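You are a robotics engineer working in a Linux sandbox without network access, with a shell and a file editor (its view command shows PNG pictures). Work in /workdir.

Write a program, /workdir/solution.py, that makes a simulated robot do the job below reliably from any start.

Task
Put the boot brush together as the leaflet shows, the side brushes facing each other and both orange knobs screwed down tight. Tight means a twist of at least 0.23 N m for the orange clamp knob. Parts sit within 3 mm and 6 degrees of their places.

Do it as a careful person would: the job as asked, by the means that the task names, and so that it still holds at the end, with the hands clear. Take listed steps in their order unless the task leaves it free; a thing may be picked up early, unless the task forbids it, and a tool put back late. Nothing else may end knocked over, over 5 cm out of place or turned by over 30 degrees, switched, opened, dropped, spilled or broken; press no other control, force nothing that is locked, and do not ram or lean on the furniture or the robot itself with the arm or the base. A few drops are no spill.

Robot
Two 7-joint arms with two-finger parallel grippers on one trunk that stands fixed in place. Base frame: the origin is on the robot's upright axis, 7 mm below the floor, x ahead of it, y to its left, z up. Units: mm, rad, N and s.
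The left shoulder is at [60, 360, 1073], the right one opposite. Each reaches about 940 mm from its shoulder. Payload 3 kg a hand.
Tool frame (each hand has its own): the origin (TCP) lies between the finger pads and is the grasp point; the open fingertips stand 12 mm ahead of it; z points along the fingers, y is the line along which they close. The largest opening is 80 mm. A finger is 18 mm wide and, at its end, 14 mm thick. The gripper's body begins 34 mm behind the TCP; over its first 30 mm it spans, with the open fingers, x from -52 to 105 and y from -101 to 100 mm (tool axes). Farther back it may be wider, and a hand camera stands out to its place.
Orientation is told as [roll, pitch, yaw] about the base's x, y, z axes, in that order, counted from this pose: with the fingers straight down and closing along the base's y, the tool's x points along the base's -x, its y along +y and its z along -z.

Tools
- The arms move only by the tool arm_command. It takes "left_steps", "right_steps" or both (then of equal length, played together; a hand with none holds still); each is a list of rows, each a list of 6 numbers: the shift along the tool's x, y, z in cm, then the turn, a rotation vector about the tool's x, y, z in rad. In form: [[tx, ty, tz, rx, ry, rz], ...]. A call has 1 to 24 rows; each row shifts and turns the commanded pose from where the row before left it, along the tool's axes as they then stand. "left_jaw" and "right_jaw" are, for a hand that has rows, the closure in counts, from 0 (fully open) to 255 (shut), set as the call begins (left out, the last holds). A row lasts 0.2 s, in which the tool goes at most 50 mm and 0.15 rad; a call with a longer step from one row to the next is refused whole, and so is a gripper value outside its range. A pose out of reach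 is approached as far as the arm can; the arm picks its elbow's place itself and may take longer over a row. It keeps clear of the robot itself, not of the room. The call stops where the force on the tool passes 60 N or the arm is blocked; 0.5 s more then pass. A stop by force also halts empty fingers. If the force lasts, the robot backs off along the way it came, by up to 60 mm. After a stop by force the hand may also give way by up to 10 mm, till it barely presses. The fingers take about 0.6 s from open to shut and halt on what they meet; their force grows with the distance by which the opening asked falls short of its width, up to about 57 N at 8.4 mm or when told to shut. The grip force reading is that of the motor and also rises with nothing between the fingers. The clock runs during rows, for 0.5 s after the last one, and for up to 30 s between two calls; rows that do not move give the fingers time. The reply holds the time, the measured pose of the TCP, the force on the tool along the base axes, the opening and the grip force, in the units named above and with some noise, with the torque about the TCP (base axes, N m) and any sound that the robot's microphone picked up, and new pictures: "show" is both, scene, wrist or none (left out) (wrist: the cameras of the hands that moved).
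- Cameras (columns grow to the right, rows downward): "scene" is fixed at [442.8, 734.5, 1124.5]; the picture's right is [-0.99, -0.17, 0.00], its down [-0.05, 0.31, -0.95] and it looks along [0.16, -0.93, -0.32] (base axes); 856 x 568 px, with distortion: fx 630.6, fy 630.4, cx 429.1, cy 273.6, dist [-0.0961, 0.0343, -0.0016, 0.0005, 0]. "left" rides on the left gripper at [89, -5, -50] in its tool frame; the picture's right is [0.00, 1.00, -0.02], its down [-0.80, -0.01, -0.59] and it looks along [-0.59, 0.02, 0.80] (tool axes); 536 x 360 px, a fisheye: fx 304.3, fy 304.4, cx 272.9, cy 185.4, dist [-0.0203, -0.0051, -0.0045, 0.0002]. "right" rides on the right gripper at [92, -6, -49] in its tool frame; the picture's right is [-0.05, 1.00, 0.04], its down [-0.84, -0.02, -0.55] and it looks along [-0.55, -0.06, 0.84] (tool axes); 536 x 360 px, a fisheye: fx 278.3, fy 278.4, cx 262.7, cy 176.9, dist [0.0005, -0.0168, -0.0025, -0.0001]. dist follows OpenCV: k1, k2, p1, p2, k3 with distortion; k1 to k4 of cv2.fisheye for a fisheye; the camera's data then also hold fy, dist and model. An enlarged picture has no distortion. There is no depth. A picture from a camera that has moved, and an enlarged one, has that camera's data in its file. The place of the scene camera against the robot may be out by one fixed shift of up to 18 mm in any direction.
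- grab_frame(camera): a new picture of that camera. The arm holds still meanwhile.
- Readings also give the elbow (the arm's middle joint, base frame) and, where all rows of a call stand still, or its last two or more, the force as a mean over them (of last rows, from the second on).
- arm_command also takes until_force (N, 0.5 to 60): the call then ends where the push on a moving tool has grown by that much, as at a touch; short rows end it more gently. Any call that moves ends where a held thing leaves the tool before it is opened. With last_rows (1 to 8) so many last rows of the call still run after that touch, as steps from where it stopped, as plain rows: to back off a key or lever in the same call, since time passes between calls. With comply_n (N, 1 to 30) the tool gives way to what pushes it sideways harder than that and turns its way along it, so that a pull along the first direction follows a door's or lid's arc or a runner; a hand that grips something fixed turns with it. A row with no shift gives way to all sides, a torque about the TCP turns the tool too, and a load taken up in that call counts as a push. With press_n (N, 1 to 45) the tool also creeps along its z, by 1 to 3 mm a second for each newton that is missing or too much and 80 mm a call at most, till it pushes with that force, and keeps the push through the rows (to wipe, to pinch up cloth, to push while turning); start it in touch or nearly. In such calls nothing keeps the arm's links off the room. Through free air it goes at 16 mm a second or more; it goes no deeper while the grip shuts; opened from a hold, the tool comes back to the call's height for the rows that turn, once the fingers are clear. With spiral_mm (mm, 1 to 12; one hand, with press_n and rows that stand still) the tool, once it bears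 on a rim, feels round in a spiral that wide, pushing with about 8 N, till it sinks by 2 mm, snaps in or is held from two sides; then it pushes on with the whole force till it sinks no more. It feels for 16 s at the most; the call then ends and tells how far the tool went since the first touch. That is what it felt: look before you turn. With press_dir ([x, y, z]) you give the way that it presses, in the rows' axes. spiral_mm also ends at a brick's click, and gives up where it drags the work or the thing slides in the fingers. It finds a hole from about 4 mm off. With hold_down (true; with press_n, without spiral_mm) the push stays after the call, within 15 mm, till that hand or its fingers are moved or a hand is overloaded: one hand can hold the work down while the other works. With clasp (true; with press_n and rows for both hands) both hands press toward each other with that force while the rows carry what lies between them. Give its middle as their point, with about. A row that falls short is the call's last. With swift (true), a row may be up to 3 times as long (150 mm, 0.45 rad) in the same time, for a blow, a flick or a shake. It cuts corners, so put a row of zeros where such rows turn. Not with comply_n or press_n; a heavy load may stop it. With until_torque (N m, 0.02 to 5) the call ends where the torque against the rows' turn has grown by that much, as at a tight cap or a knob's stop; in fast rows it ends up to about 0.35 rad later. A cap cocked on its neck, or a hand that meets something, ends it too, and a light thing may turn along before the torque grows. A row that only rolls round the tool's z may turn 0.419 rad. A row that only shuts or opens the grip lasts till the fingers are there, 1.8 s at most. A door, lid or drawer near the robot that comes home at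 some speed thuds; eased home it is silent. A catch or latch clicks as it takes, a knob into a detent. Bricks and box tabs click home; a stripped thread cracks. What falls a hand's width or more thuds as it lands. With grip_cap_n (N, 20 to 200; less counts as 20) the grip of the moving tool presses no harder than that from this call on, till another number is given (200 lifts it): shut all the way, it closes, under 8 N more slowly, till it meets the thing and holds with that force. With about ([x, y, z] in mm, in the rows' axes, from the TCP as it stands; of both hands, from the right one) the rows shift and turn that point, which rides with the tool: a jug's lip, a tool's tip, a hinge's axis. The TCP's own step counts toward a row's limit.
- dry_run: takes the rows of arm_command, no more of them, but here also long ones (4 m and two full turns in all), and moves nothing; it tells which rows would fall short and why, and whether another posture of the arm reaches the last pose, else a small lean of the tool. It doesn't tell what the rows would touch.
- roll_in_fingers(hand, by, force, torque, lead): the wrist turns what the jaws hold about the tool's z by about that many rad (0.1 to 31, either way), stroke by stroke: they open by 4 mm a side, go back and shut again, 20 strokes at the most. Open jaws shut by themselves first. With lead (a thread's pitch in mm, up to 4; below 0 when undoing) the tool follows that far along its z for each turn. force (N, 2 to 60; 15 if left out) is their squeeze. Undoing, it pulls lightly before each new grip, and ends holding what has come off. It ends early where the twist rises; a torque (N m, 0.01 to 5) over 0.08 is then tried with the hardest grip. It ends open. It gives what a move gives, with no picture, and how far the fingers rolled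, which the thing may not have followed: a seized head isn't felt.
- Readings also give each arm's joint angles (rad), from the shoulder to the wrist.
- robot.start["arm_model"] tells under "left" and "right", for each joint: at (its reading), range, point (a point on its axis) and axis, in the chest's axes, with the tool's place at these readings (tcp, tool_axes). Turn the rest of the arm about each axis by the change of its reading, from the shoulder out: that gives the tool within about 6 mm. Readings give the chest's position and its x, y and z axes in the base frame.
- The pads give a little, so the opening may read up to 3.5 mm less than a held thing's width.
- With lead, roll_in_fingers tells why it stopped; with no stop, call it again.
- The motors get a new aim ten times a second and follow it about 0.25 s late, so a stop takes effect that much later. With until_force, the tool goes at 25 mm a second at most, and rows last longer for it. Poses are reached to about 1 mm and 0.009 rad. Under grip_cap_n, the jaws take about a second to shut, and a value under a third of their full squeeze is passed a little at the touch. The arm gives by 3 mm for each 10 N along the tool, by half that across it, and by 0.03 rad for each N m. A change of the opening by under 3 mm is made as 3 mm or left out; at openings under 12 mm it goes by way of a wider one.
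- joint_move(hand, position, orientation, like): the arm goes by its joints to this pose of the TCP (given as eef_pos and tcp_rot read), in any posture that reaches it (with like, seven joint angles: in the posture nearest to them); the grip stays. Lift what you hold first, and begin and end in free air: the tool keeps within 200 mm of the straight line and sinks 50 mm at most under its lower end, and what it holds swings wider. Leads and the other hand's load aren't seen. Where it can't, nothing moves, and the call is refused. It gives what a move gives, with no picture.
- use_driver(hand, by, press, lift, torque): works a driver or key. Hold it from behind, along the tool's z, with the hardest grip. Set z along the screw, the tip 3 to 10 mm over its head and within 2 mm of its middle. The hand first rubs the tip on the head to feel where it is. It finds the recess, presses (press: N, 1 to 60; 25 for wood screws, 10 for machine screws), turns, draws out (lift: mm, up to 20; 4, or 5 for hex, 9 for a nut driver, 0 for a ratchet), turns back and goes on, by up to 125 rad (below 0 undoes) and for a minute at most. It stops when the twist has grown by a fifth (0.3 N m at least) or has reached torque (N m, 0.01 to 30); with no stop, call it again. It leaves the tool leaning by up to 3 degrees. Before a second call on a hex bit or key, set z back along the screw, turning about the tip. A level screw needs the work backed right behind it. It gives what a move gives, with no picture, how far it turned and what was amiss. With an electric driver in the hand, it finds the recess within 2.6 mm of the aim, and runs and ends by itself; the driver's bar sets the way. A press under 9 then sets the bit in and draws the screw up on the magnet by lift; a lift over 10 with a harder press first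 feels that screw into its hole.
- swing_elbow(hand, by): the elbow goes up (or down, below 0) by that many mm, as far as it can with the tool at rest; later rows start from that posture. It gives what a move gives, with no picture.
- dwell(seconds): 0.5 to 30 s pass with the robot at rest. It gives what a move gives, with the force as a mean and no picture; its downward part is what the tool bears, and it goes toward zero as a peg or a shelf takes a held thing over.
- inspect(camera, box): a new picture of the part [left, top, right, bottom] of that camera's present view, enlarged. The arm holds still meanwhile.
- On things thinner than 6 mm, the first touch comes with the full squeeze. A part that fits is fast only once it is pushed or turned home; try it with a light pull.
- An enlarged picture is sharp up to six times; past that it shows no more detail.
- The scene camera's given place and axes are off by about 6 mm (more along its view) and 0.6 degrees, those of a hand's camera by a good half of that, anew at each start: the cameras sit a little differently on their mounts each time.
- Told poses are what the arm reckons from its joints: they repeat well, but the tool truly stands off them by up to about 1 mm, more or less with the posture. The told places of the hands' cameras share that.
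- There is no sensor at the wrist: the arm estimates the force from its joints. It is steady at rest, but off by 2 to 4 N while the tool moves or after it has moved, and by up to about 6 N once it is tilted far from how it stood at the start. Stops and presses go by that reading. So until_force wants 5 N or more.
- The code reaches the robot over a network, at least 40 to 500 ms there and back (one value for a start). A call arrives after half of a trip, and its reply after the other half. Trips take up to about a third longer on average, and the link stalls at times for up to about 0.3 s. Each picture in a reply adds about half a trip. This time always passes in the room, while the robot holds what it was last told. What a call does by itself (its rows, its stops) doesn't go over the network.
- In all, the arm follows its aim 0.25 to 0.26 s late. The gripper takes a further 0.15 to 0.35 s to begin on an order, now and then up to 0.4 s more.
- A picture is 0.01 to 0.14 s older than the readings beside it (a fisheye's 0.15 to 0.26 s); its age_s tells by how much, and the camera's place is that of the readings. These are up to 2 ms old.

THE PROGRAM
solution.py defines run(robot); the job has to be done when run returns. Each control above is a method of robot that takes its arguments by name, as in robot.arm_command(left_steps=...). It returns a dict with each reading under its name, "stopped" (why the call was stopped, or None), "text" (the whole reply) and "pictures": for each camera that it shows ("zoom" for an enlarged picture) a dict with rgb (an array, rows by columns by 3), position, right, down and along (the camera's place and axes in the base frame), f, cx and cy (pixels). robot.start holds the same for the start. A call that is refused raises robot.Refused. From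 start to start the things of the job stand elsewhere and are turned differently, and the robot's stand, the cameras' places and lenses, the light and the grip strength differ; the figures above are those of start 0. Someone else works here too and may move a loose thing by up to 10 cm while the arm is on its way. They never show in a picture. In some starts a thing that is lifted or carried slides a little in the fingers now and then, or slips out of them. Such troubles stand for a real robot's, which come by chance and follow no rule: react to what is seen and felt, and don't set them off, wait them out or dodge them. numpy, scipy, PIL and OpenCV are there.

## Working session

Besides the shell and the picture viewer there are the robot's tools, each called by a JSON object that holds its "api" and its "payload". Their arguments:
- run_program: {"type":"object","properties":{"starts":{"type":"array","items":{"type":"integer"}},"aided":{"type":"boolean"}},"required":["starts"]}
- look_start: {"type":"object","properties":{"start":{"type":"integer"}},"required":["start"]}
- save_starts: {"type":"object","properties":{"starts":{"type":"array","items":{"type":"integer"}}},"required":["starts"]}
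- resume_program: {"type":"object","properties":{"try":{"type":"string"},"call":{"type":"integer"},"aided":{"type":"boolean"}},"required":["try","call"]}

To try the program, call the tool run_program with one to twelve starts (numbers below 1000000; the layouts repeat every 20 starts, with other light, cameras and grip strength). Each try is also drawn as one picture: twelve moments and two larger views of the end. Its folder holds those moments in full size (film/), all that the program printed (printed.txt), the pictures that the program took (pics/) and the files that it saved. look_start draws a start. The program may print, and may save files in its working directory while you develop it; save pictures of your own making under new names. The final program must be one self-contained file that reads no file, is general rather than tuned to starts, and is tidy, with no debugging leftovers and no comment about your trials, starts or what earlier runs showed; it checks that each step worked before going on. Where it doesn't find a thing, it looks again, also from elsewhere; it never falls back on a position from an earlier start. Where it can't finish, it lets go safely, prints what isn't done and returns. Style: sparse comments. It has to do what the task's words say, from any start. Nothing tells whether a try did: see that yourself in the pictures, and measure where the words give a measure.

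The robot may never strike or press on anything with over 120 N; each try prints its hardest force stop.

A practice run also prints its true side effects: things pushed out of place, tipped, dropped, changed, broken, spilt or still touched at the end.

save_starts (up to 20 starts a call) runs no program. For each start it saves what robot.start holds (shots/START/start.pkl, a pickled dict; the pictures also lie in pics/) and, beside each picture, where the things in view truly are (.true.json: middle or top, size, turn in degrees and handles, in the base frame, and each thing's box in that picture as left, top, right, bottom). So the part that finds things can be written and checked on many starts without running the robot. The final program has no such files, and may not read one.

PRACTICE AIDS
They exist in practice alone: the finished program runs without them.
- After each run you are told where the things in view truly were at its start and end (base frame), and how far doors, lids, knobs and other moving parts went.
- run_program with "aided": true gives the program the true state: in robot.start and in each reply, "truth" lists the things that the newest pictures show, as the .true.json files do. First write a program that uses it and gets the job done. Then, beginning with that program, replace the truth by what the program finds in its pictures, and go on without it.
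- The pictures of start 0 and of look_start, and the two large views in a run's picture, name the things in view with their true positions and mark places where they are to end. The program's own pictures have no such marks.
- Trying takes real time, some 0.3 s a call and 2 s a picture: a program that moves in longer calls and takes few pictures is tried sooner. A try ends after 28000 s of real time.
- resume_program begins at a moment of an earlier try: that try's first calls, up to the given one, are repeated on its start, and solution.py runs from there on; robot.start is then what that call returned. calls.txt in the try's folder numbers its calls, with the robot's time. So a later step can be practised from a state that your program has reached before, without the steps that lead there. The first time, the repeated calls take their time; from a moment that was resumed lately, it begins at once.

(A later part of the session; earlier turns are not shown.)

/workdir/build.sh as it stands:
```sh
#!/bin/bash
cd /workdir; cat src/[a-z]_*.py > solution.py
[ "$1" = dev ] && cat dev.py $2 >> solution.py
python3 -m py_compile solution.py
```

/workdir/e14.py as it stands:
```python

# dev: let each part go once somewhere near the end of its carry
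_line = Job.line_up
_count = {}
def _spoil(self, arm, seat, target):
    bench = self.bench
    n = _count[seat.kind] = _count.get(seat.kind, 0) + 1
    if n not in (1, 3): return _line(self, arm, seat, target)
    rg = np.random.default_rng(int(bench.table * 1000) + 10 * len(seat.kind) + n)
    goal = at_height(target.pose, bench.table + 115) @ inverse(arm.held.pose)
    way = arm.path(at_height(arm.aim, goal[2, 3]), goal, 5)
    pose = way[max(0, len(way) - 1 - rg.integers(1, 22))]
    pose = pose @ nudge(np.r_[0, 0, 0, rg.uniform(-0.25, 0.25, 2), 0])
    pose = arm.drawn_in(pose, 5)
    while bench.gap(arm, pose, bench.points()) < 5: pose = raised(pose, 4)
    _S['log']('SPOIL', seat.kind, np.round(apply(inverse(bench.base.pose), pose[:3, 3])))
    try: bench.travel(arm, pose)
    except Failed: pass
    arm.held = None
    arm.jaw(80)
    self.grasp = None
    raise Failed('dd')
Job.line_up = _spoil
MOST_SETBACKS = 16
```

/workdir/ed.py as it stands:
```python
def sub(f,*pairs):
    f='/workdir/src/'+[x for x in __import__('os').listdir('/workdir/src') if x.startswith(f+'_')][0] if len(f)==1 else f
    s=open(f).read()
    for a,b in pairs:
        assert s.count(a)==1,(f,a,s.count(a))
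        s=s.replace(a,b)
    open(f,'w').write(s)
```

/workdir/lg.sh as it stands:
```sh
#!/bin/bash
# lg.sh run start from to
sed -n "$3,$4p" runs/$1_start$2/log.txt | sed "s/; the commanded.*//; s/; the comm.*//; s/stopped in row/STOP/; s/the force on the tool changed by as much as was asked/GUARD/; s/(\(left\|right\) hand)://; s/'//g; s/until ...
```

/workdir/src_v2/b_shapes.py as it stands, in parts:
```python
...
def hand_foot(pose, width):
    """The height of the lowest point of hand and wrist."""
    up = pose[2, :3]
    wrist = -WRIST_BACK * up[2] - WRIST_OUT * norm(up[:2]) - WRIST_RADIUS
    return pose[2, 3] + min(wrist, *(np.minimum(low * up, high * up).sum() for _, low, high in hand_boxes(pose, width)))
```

```bash
cd /workdir && python3 - <<'EOF'
from ed import sub
sub('g',('''                lift = max(lift, self.bench.table + 2.5 - hand_foot(pose, opening + 12))
                cost = 0.2 * abs(shift) - 0.08 * shift + 16 * abs(pitch) + 60 * abs(roll) + 20 * abs(twist)
''','''                cost = np.abs([shift, pitch, roll, twist, lift]) @ [0.2, 16, 60, 20, 1] - 0.08 * shift
                lift = max(lift, self.bench.table + 2.5 - hand_foot(pose, opening + 12))
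'''))
EOF
time OMP_NUM_THREADS=1 python3 t6.py | cut -c1-150; ./build.sh dev e14.py
```

```text
0 tR5 tR2 BASE[-36. -16.] rR2 rR2 sR2 sR4 kL1 kR3 4s
1 tL1 tR3 rL2 rR2 sR2 sL8/0.25* sL1 kR1 kL8/0.50* kL-0 3s
2 tL1 tR6 rR4 rL5/0.25* rL1 sR3 sR15 kR1 kL9/0.50* kL1 4s
3 tR0 tR3 rR0 rL3 sR-0 sL3 kR1 kL2 2s
4 tL2 tR3 rR0 rL3* rR5 sR1 sR6 kR1 kL5/0.25* kL1 3s
5 tR3 tL10 rL3 rL4 sL2 sR10 kR2 kL4 3s
6 tR4 tL2 rR2 rL2 sR3 sR13* sR6 kR1 kR6/0.25* kL5 5s
7 tL4 tR11 rR2 rR3 sR1 sR2 kL6/0.25* kL2 kR10/0.50* kR1 3s
8 tR2 tL7 rR1 rL2 sL3 sL5/0.25* sL5 kR2 kL17/0.50* kL6 5s
9 tR1 tL1 rR1 rL2 sR3 sL10/0.50* sL3 kR2 kL3 3s
10 tR1 tL2 rR1 rL5/0.25* rL-2 sR3 sL6 kL1 kR1 4s
11 tR0 tL2 rL3 rR3 sL1 sL3 kR1 kL3 2s
12 tR3 tL25/0.29* tL5 rR2 rL3 sR3 sL11 kR4 kL22/0.15* kL0 3s
13 tL1 tR3 rR0 rL0 sL2 sR6 kL1 kR1 2s
14 tL1 tR1 rR-1 rL5 sR3 sL3 kR5 kR11/0.50* kL14 3s
15 tR1 tR5 rR0 rL16/0.50* rR4 sR0 sR10 kR-1 kL7/0.25* kR5 4s
16 tL1 tR2 rR1 rR4 sL1 sR3 kL0 kR14/0.15* kR3 2s
17 tL2 tL5 rR1 rL7/0.25* rL5 sR12 sR17/0.15* sR2 kR0 kR9 3s
18 tR4 tL4 rR-0 rL2 sL11 sR11 kR2 kL1 4s
19 tL-0 tL2 rL0 rL5 sR3 sL13 kL1 kL5 2s
real	1m1.670s
user	1m1.094s
sys	0m0.401s
```

{"api": "run_program", "payload": {"starts": [203,204,207,213], "aided": true}}

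```text
start 203: the program ran to its end; ended at 2136 s after 1098 calls; force stops 0; side effects: none; picture: runs/039_start203/film.png
truly, at the start (base frame, mm): boot brush base middle [612.0, -75.0, 793.0], turned -92.0 degrees; flat tread brush middle [410.0, -55.0, 764.0], turned 35.0 degrees; black riser middle [563.0, 85.0, 766.0], turned 112.0 degrees; dark side brush middle [695.0, 152.0, 761.0], turned 172.0 degrees; flat tread brush middle [469.0, -305.0, 764.0], turned -8.0 degrees; black riser middle [565.0, -262.0, 766.0], turned 6.0 degrees; dark side brush middle [633.0, -353.0, 761.0], turned 75.0 degrees; orange clamp knob middle [419.0, 147.0, 753.0], turned -14.0 degrees; orange clamp knob middle [410.0, -223.0, 753.0], turned -7.0 degrees; silver stud middle [482.0, 336.0, 767.0], turned -67.0 degrees; red heel stud middle [465.0, 377.0, 770.0], turned -67.0 degrees; long stud block middle [456.0, 398.0, 754.0], turned -67.0 degrees; boot brush leaflet middle [857.0, -66.0, 876.0], turned -89.0 degrees; silver stud middle [447.0, 418.0, 767.0], turned -67.0 degrees
truly, at the end (base frame, mm): boot brush base middle [617.0, -76.0, 793.0], turned -93.0 degrees; flat tread brush middle [649.0, -77.0, 776.0], turned 87.0 degrees; black riser middle [621.0, 15.0, 777.0], turned 87.0 degrees; dark side brush middle [613.0, -154.0, 813.0], turned 86.0 degrees; flat tread brush middle [585.0, -74.0, 776.0], turned -93.0 degrees; black riser middle [612.0, -166.0, 777.0], turned 87.0 degrees; dark side brush middle [621.0, 3.0, 813.0], turned -93.0 degrees; orange clamp knob middle [621.0, 15.0, 837.0], turned -85.0 degrees; orange clamp knob middle [612.0, -166.0, 836.0], turned 45.0 degrees; silver stud middle [447.0, 418.0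, 767.0], turned -67.0 degrees; red heel stud middle [465.0, 377.0, 770.0], turned -67.0 degrees; silver stud middle [430.0, 460.0, 767.0], turned -67.0 degrees; silver stud middle [482.0, 336.0, 767.0], turned -67.0 degrees; long stud block middle [456.0, 398.0, 754.0], turned -67.0 degrees; short stud block middle [524.0, 623.0, 767.0], turned -96.0 degrees; orange nozzle middle [546.0, 776.0, 786.0], turned -97.0 degrees
13 dd; ose now lies on the row's line, as far along as the tool got; the riser is not where it was; the right arm fell short of its goal

start 204: the program ran to its end; ended at 1946 s after 907 calls; force stops 0; side effects: none; picture: runs/039_start204/film.png
truly, at the start (base frame, mm): boot brush base middle [711.0, -88.0, 781.0], turned 87.0 degrees; flat tread brush middle [701.0, 166.0, 753.0], turned -33.0 degrees; black riser middle [528.0, 183.0, 754.0], turned -125.0 degrees; dark side brush middle [507.0, 87.0, 749.0], turned -174.0 degrees; flat tread brush middle [746.0, -281.0, 753.0], turned -138.0 degrees; black riser middle [611.0, -311.0, 754.0], turned 122.0 degrees; dark side brush middle [552.0, -201.0, 749.0], turned 118.0 degrees; orange clamp knob middle [561.0, 253.0, 742.0], turned 48.0 degrees; orange clamp knob middle [470.0, -236.0, 742.0], turned -144.0 degrees; silver stud middle [632.0, 367.0, 756.0], turned -59.0 degrees; red heel stud middle [609.0, 406.0, 759.0], turned -59.0 degrees; long stud block middle [598.0, 425.0, 743.0], turned -59.0 degrees; silver stud middle [586.0, 445.0, 756.0], turned -59.0 degrees; silver stud middle [563.0, 483.0, 756.0], turned -59.0 degrees
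truly, at the end (base frame, mm): boot brush base middle [712.0, -88.0, 781.0], turned 86.0 degrees; flat tread brush middle [681.0, -86.0, 764.0], turned -93.0 degrees; black riser middle [718.0, 1.0, 766.0], turned 86.0 degrees; dark side brush middle [707.0, -166.0, 801.0], turned 87.0 degrees; flat tread brush middle [744.0, -90.0, 764.0], turned -93.0 degrees; black riser middle [706.0, -178.0, 766.0], turned -94.0 degrees; dark side brush middle [717.0, -11.0, 801.0], turned -93.0 degrees; orange clamp knob middle [718.0, 1.0, 824.0], turned -115.0 degrees; orange clamp knob middle [707.0, -177.0, 824.0], turned 23.0 degrees; silver stud middle [586.0, 445.0, 756.0], turned -59.0 degrees; red heel stud middle [609.0, 406.0, 759.0], turned -59.0 degrees; silver stud middle [563.0, 483.0, 756.0], turned -59.0 degrees; silver stud middle [632.0, 367.0, 756.0], turned -59.0 degrees; long stud block middle [598.0, 425.0, 743.0], turned -59.0 degrees; short stud block middle [514.0, 623.0, 743.0], turned -90.0 degrees
10 dd; ose now lies on the row's line, as far along as the tool got; no riser in sight

start 207: the program ran to its end; ended at 1507 s after 822 calls; force stops 0; side effects: none; picture: runs/039_start207/film.png
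truly, at the start (base frame, mm): boot brush base middle [676.0, -72.0, 789.0], turned 81.0 degrees; flat tread brush middle [496.0, 64.0, 762.0], turned -94.0 degrees; black riser middle [419.0, 0.0, 763.0], turned 25.0 degrees; dark side brush middle [520.0, -230.0, 758.0], turned -176.0 degrees; flat tread brush middle [657.0, 178.0, 762.0], turned 88.0 degrees; black riser middle [462.0, -104.0, 763.0], turned -64.0 degrees; dark side brush middle [428.0, -271.0, 758.0], turned 153.0 degrees; orange clamp knob middle [544.0, 193.0, 751.0], turned -165.0 degrees; orange clamp knob middle [646.0, -224.0, 751.0], turned 167.0 degrees; silver stud middle [509.0, 243.0, 765.0], turned -51.0 degrees; red heel stud middle [480.0, 278.0, 768.0], turned -51.0 degrees; silver stud middle [452.0, 313.0, 765.0], turned -51.0 degrees; long stud block middle [466.0, 295.0, 752.0], turned -51.0 degrees; silver stud middle [424.0, 348.0, 765.0], turned -51.0 degrees
truly, at the end (base frame, mm): boot brush base middle [678.0, -73.0, 789.0], turned 82.0 degrees; flat tread brush middle [648.0, -68.0, 773.0], turned -98.0 degrees; black riser middle [666.0, -160.0, 774.0], turned 84.0 degrees; dark side brush middle [667.0, -148.0, 809.0], turned 82.0 degrees; flat tread brush middle [709.0, -77.0, 773.0], turned 82.0 degrees; black riser middle [690.0, 15.0, 774.0], turned -97.0 degrees; dark side brush middle [689.0, 3.0, 809.0], turned -97.0 degrees; orange clamp knob middle [769.0, 12.0, 751.0], turned -3.0 degrees; orange clamp knob middle [666.0, -160.0, 832.0], turned -125.0 degrees; silver stud middle [424.0, 348.0, 765.0], turned -51.0 degrees; silver stud middle [452.0, 313.0, 765.0], turned -51.0 degrees; red heel stud middle [480.0, 278.0, 768.0], turned -51.0 degrees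; long stud block middle [466.0, 295.0, 752.0], turned -51.0 degrees; silver stud middle [509.0, 243.0, 765.0], turned -51.0 degrees; short stud block middle [445.0, 595.0, 765.0], turned -107.0 degrees
truly, parts that move: light switch rocker turns from -7 (shut) to 7 (open) degrees: 7 at the start, 7 to 7 on the way, 7 at the end
18 dd; the tread brush slipped out of the fingers; the side brush is not where it was; no knob in sight; no way to take the knob; Not fitted: knob

start 213: the program ran to its end; ended at 1927 s after 848 calls; force stops 0; side effects: none; picture: runs/039_start213/film.png
truly, at the start (base frame, mm): boot brush base middle [691.0, 9.0, 796.0], turned -124.0 degrees; flat tread brush middle [762.0, 230.0, 767.0], turned 179.0 degrees; black riser middle [561.0, 299.0, 768.0], turned -65.0 degrees; dark side brush middle [513.0, 127.0, 763.0], turned 76.0 degrees; flat tread brush middle [512.0, -70.0, 767.0], turned -44.0 degrees; black riser middle [539.0, -218.0, 768.0], turned -62.0 degrees; dark side brush middle [725.0, -226.0, 763.0], turned 7.0 degrees; orange clamp knob middle [632.0, 242.0, 756.0], turned -98.0 degrees; orange clamp knob middle [448.0, -180.0, 756.0], turned 150.0 degrees; silver stud middle [523.0, 422.0, 770.0], turned -148.0 degrees; red heel stud middle [561.0, 446.0, 772.0], turned -148.0 degrees; long stud block middle [580.0, 458.0, 756.0], turned -148.0 degrees; silver stud middle [599.0, 470.0, 770.0], turned -148.0 degrees; silver stud middle [637.0, 494.0, 770.0], turned -148.0 degrees
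truly, at the end (base frame, mm): boot brush base middle [691.0, 9.0, 796.0], turned -125.0 degrees; flat tread brush middle [665.0, 28.0, 779.0], turned 55.0 degrees; black riser middle [744.0, 85.0, 780.0], turned 56.0 degrees; dark side brush middle [645.0, -57.0, 817.0], turned 55.0 degrees; flat tread brush middle [718.0, -9.0, 779.0], turned -125.0 degrees; black riser middle [638.0, -67.0, 780.0], turned -129.0 degrees; dark side brush middle [738.0, 75.0, 817.0], turned -125.0 degrees; orange clamp knob middle [744.0, 86.0, 841.0], turned 89.0 degrees; orange clamp knob middle [638.0, -67.0, 841.0], turned 5.0 degrees; silver stud middle [523.0, 422.0, 770.0], turned -148.0 degrees; red heel stud middle [561.0, 446.0, 772.0], turned -148.0 degrees; silver stud middle [599.0, 470.0, 770.0], turned -148.0 degrees; long stud block middle [580.0, 458.0, 756.0], turned -148.0 degrees; silver stud middle [637.0, 494.0, 770.0], turned -148.0 degrees
truly, parts that move: light switch rocker turns from -7 (shut) to 7 (open) degrees: 7 at the start, 7 to 7 on the way, 7 at the end
9 dd; the riser slipped out of the fingers
```

```bash
cd /workdir; cat fl.sh; ./fl.sh 039 2>&1 | grep -v ' dd' | cut -c1-170 | head -70; grep -n "knob" runs/039_start207/log.txt | tail -12 | cut -c1-220
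```

```text
#!/bin/bash
# fl.sh run  : list first-level failures
for d in runs/$1_start*; do echo "== ${d##*start}: $(grep -n 'FAILED' $d/log.txt | awk -F'[:|]' '$2!=p{print;p=$2}' | sed 's/! FAILED //; s/; the commanded.*//; s/stopped in row//; s/the force on the tool changed by as much as was asked/GUARD/' | cut -c1-110 | tr '\n' ';')"; done
1228:806|1486   fit#259 survey knob sup 0.84 n 216 d [-0.1 -0.1  0.   0.   0.  -2.7] [768.9  11.4 759.4] y-134.0 t180.0 ERR [-0.1 -0.6  0.5] 4.0 tilt 180
1231:806|1486 > step knob
1232:806|1486 > approach knob
1234:806|1486 ! FAILED next_move no way to take the knob
1235:806|1486 ! FAILED approach no way to take the knob
1236:806|1486 ! FAILED step no way to take the knob
1247:822|1507   fit#262 survey knob sup 0.83 n 184 d [ 0.2  0.2  0.   0.   0.  -1.2] [769.1  11.6 759.4] y-135.2 t180.0 ERR [ 0.1 -0.4  0.5] 2.8 tilt 180
1250:822|1507 > step knob
1251:822|1507 > approach knob
1253:822|1507 ! FAILED next_move no way to take the knob
1254:822|1507 ! FAILED approach no way to take the knob
1255:822|1507 ! FAILED step no way to take the knob
```

View /workdir/runs/039_start207/film.png

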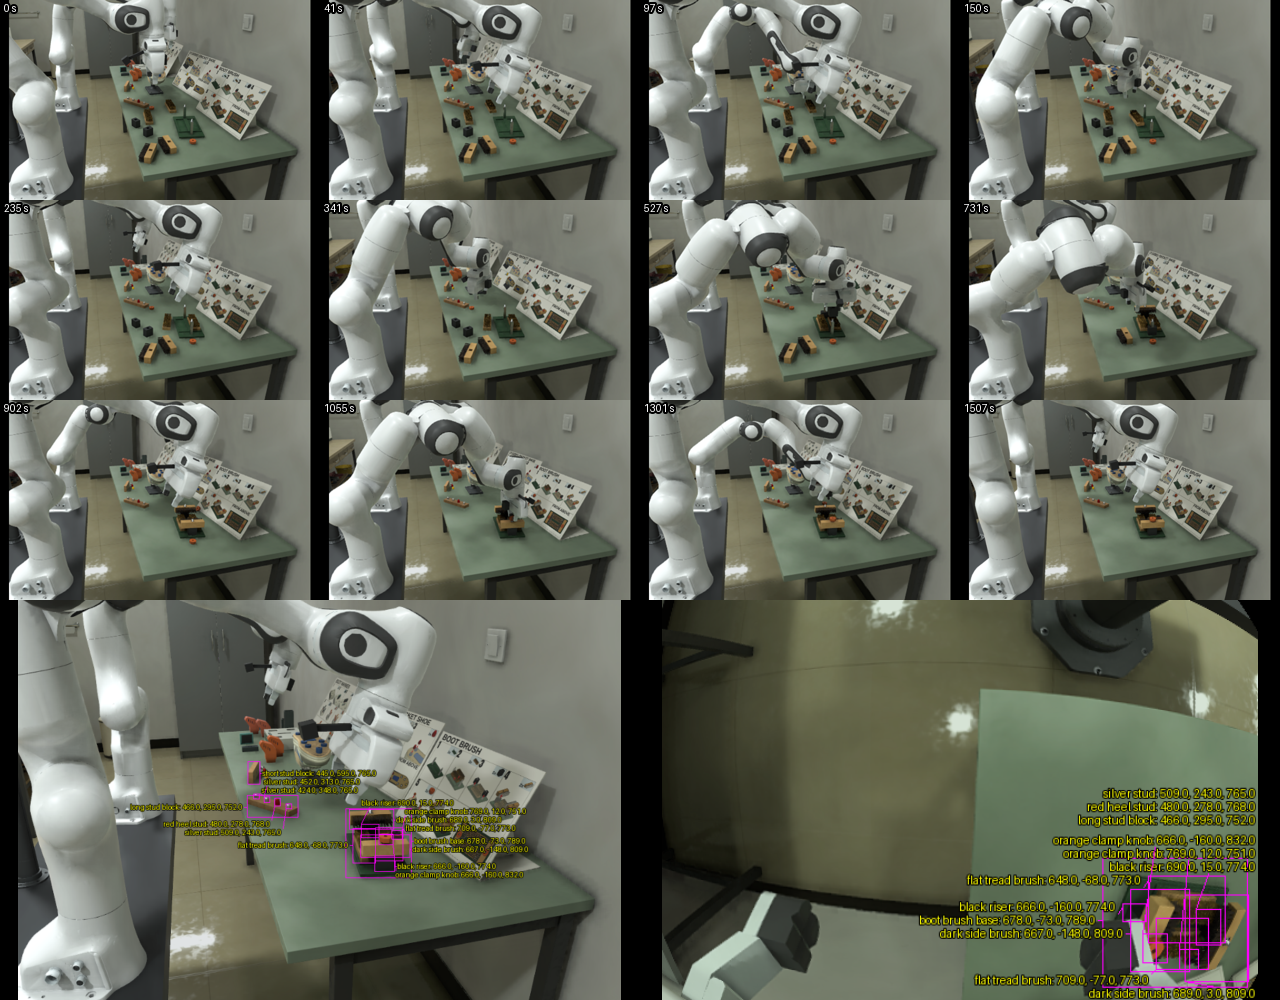

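```bash
cd /workdir && ./fl.sh 039 2>&1 | tr ';' '\n' | grep -v ' dd' | cut -c1-170 | head -40
```

```text
159:86|164 take  1 (right hand): GUARD
406:241|474 approach the riser is not where it was
919:544|1079 take  3 (left hand): GUARD
1288:800|1578 approach the right arm fell short of its goal
1311:820|1604 approach the right arm fell short of its goal

575:332|733 take  2 (right hand): GUARD
622:359|788 approach no riser in sight

278:153|300 line_up the tread brush slipped out of the fingers
607:362|680 approach the side brush is not where it was
977:614|1154 approach no knob in sight
1137:724|1370 next_move no way to take the knob
1158:742|1400 next_move no way to take the knob
1177:758|1421 next_move no way to take the knob
1196:774|1443 next_move no way to take the knob
1215:790|1464 next_move no way to take the knob
1234:806|1486 next_move no way to take the knob
1253:822|1507 next_move no way to take the knob

549:310|713 lower the riser slipped out of the fingers
```

```bash
cd /workdir && ./lg.sh 039 203 146 162 200; echo; ./lg.sh 039 203 908 920 200; echo; ./lg.sh 039 203 1280 1290 200;  ./lg.sh 039 203 1305 1312 200; ./lg.sh 039 203 1326 1332 200; echo;  ./lg.sh 039 204 563 576 200
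```

```text
79|148 > approach tread brush
79|148 > next_move 
79|148 < next_move right cost 11.7 open 53 at [580. -74. 777.] lean [0. 0 0.] -> seat [579.7 -74. 756.3] y88.5 t0.0
80|152 cmd r 1 {right_jaw: 87} [618.2 -64.3 909.3] [0.005 -0.002 -2.889] F [-1.1 -0.2 1.1] Tz -0.09 w 52.6 
81|156 cmd r 17 [579.6 -73.9 904.4] [0.002 -0.002 1.548] F [-0.1 0.3 -1.1] Tz -0.18 w 52.6 
82|160 cmd r 3 {force: 12} [579.5 -74.2 824.3] [0.002 -0.002 1.55] F [-0.8 0.6 1.3] Tz -0.09 w 52.6 
83|160 fit#72 approach tread brush sup 0.67 n 6 d [-3.9 -0.4 0 0 0 -3.3] [575.8 -74.4 756.3] y85.2 t0.0 ERR [6.8 23.6 -6.5] -12.8
83|160 > next_move 
83|160 < next_move right cost 7.7 open 53 at [576. -74. 777.] lean [0. 0 0.] -> seat [579.7 -74. 756.3] y88.5 t0.0
83|160 > take 
84|162 cmd r 1 {right_jaw: 86} [579.5 -74.1 824.4] [0.002 -0.002 1.55] F [-0.7 0.6 1.3] Tz -0.1 w 52.6 
85|163 cmd r 2 {force: 12} [575.8 -74.5 824.4] [0.002 -0.002 1.487] F [0.6 0.5 -1.8] Tz -0.06 w 52.6 
86|164 cmd r 3 {force: 10} [576.0 -74.3 812.8] [0.003 -0.002 1.487] F [-0.3 0.6 1.2] Tz -0.06 w 52.6 STOP 1 GUARD
86|164 ! FAILED take STOP 1 GUARD
86|164 ! FAILED step STOP 1 GUARD
86|164 > let_go
86|164 > release right

537|1063 cmd r 16 [490.9 -420.2 1069.2] [0.0 0.405 -0.002] F [0.4 2.4 -1.0] Tz -0.04 w 69.6 
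538|1064 cmd l 1 {left_jaw: 51} [487.4 433.0 1070.5] [0.002 0.398 0.0] F [-0.6 0.8 0.2] Tz 0.14 w 64.1 
539|1068 cmd l 14 [695.5 152.0 925.1] [-0.005 0.0 1.412] F [-0.5 0.2 0.7] Tz 0.02 w 64.1 
540|1073 cmd l 4 {force: 12} [695.2 152.0 824.4] [-0.003 0.0 1.412] F [0.4 0.1 1.1] Tz 0.02 w 64.1 
541|1073 fit#252 approach side brush sup 0.93 n 70 d [0.3 1. 0 0 0 0.5] [708.1 151. 744.8] y171.6 t0.0 ERR [0.7 0.8 -0.9] -0.4
541|1073 > next_move 
541|1073 < next_move left cost 7.5 open 64 at [696. 153. 764.] lean [0. 0 0.] -> seat [608.5 -165.6 797.5] y88.6 t0.0
541|1073 > take 
542|1074 cmd l 1 {left_jaw: 51} [695.2 152.0 824.6] [-0.003 0.0 1.412] F [0.4 0.0 1.2] Tz 0.01 w 64.1 
543|1076 cmd l 2 {force: 12} [695.2 153.1 824.6] [-0.003 0.0 1.428] F [0.4 0.1 0.9] Tz 0.01 w 64.1 
544|1079 cmd l 3 {force: 10} [696.5 152.8 768.2] [-0.019 0.0 1.428] F [0.8 -1.1 1.2] Tz -0.2 w 64.1 STOP 3 GUARD
544|1079 ! FAILED take STOP 3 GUARD
544|1079 ! FAILED step STOP 3 GUARD

797|1568 fit#305 sits knob sup 1.00 n 124 d [0.3 -0.2 0.6 0 0 7.6] [616.7 15.1 828.9] y95.5 t0.0 ERR [-0.3 0.1 0 ] -0.5
797|1568 > step knob
797|1568 > approach knob
797|1568 > next_move 
797|1568 < next_move right cost 9.2 open 49 at [358. -276. 762.] lean [-0.13 -0.48 0 ] -> TURN [407.8 -290.1 762.5] y98.5 t100.3
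798|1574 cmd l 13 [490.5 420.4 1069.1] [0.0 0.405 -0.002] F [-0.6 -0.6 1.4] Tz 0.01 w 44.4 
799|1575 cmd r 1 {right_jaw: 98} [488.9 -420.3 1070.5] [-0.002 0.4 -0.003] F [-1.3 0.4 -2.1] Tz -0.13 w 49.7 
800|1578 cmd r 9 [373.3 -292.1 923.3] [-0.026 -0.401 -0.232] F [-0.8 -1.5 -0.1] Tz 0.04 w 49.7 
800|1578 ! FAILED approach the right arm fell short of its goal
800|1578 ! FAILED step the right arm fell short of its goal
800|1578 > let_go
818|1598 > step knob
818|1598 > approach knob
818|1598 > next_move 
818|1598 < next_move right cost 9.3 open 49 at [359. -277. 762.] lean [0.28 -0.42 0 ] -> TURN [407.9 -289.6 762.5] y82.9 t100.3
819|1602 cmd r 1 {right_jaw: 98} [457.3 -409.4 1069.8] [0.002 0.4 0.002] F [0.0 -0.4 -1.7] Tz -0.05 w 49.7 
820|1604 cmd r 10 [372.4 -294.5 927.1] [0.066 -0.382 0.492] F [0.0 -1.0 1.1] Tz -0.04 w 49.7 
820|1604 ! FAILED approach the right arm fell short of its goal
820|1604 ! FAILED step the right arm fell short of its goal
837|1623 fit#311 track_base base sup 0.91 n 453 d [0.2 0.2 0 0 0 0 ] [613.3 -75.3 744.8] y87.9 t0.0 ERR [0.3 0.7 3.1] -0.1
837|1623 > step knob
837|1623 > approach knob
837|1623 > next_move 
837|1623 < next_move right cost 9.7 open 49 at [358. -277. 762.] lean [0.47 -0.16 0 ] -> TURN [396.4 -280.8 762.5] y-157.9 t100.3
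838|1626 cmd r 1 {right_jaw: 98} [465.3 -436.8 1069.4] [-0.002 0.401 -0.002] F [0.0 1.0 -1.4] Tz -0.08 w 49.7 
839|1629 cmd r 14 [358.6 -277.5 904.7] [-0.003 -0.498 1.248] F [-0.7 -0.9 -1.3] Tz -0.37 w 49.7 

325|714 > next_move 
325|714 < next_move right cost 32.3 open 36 at [722. -139. 812.] lean [0.04 0.41 0 ] -> RELAY [684.3 -241.2 754.8] y-93.4 t90.0
326|721 cmd r 1 {right_jaw: 141} [746.4 -135.2 898.9] [0.001 0.002 -3.066] F [-0.9 -0.6 -0.4] Tz -0.07 w 35.6 
327|723 cmd r 5 [721.2 -139.9 894.1] [-0.01 -0.408 3.081] F [-0.5 -0.2 0.1] Tz -0.07 w 35.6 
328|725 cmd r 2 {force: 12} [721.3 -140.4 856.6] [-0.009 -0.408 3.081] F [0.3 1.4 0.4] Tz 0.11 w 35.6 
329|725 fit#167 approach riser sup 0.72 n 46 d [-0.2 -0.4 -0.2 -0.2 0.9 0.5] [723.3 -139.3 785.2] y-93.2 t49.3 ERR [-0.1 -0.5 -0.6] -0.2 tilt 130
329|725 > next_move 
329|725 < next_move right cost 34.1 open 35 at [721. -139. 812.] lean [0.03 0.43 0 ] -> RELAY [684.3 -241.1 754.8] y-93.1 t90.0
329|725 > take 
330|729 cmd r 1 {right_jaw: 142} [721.4 -140.4 856.8] [-0.01 -0.408 3.081] F [0.3 1.4 0.5] Tz 0.11 w 35.6 
331|730 cmd r 2 {force: 12} [721.2 -139.7 857.1] [-0.009 -0.429 3.089] F [0.3 1.4 0.5] Tz 0.04 w 35.6 
332|733 cmd r 3 {force: 10} [721.7 -139.1 823.3] [-0.007 -0.428 3.087] F [0.4 2.0 1.0] Tz 0.18 w 35.6 STOP 2 GUARD
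332|733 ! FAILED take STOP 2 GUARD
332|733 ! FAILED step STOP 2 GUARD
```

```bash
cd /workdir && ./build.sh && cp solution.py tmp/solution_v2.py && awk 'length>120{print FILENAME": "FNR": "length}' src/*; tail -12 solution.py
```

```text
src/d_colour.py: 248: 126
            for arm in self.bench.arms:
                self.bench.park(arm)
        except self.setbacks as setback:
            print(f"The arms are not parked: {setback}")


def run(robot):
    job = Job(robot)
    job.work()
    job.withdraw()
    if job.undone():
        print("Not fitted: " + ", ".join(job.undone()))
```

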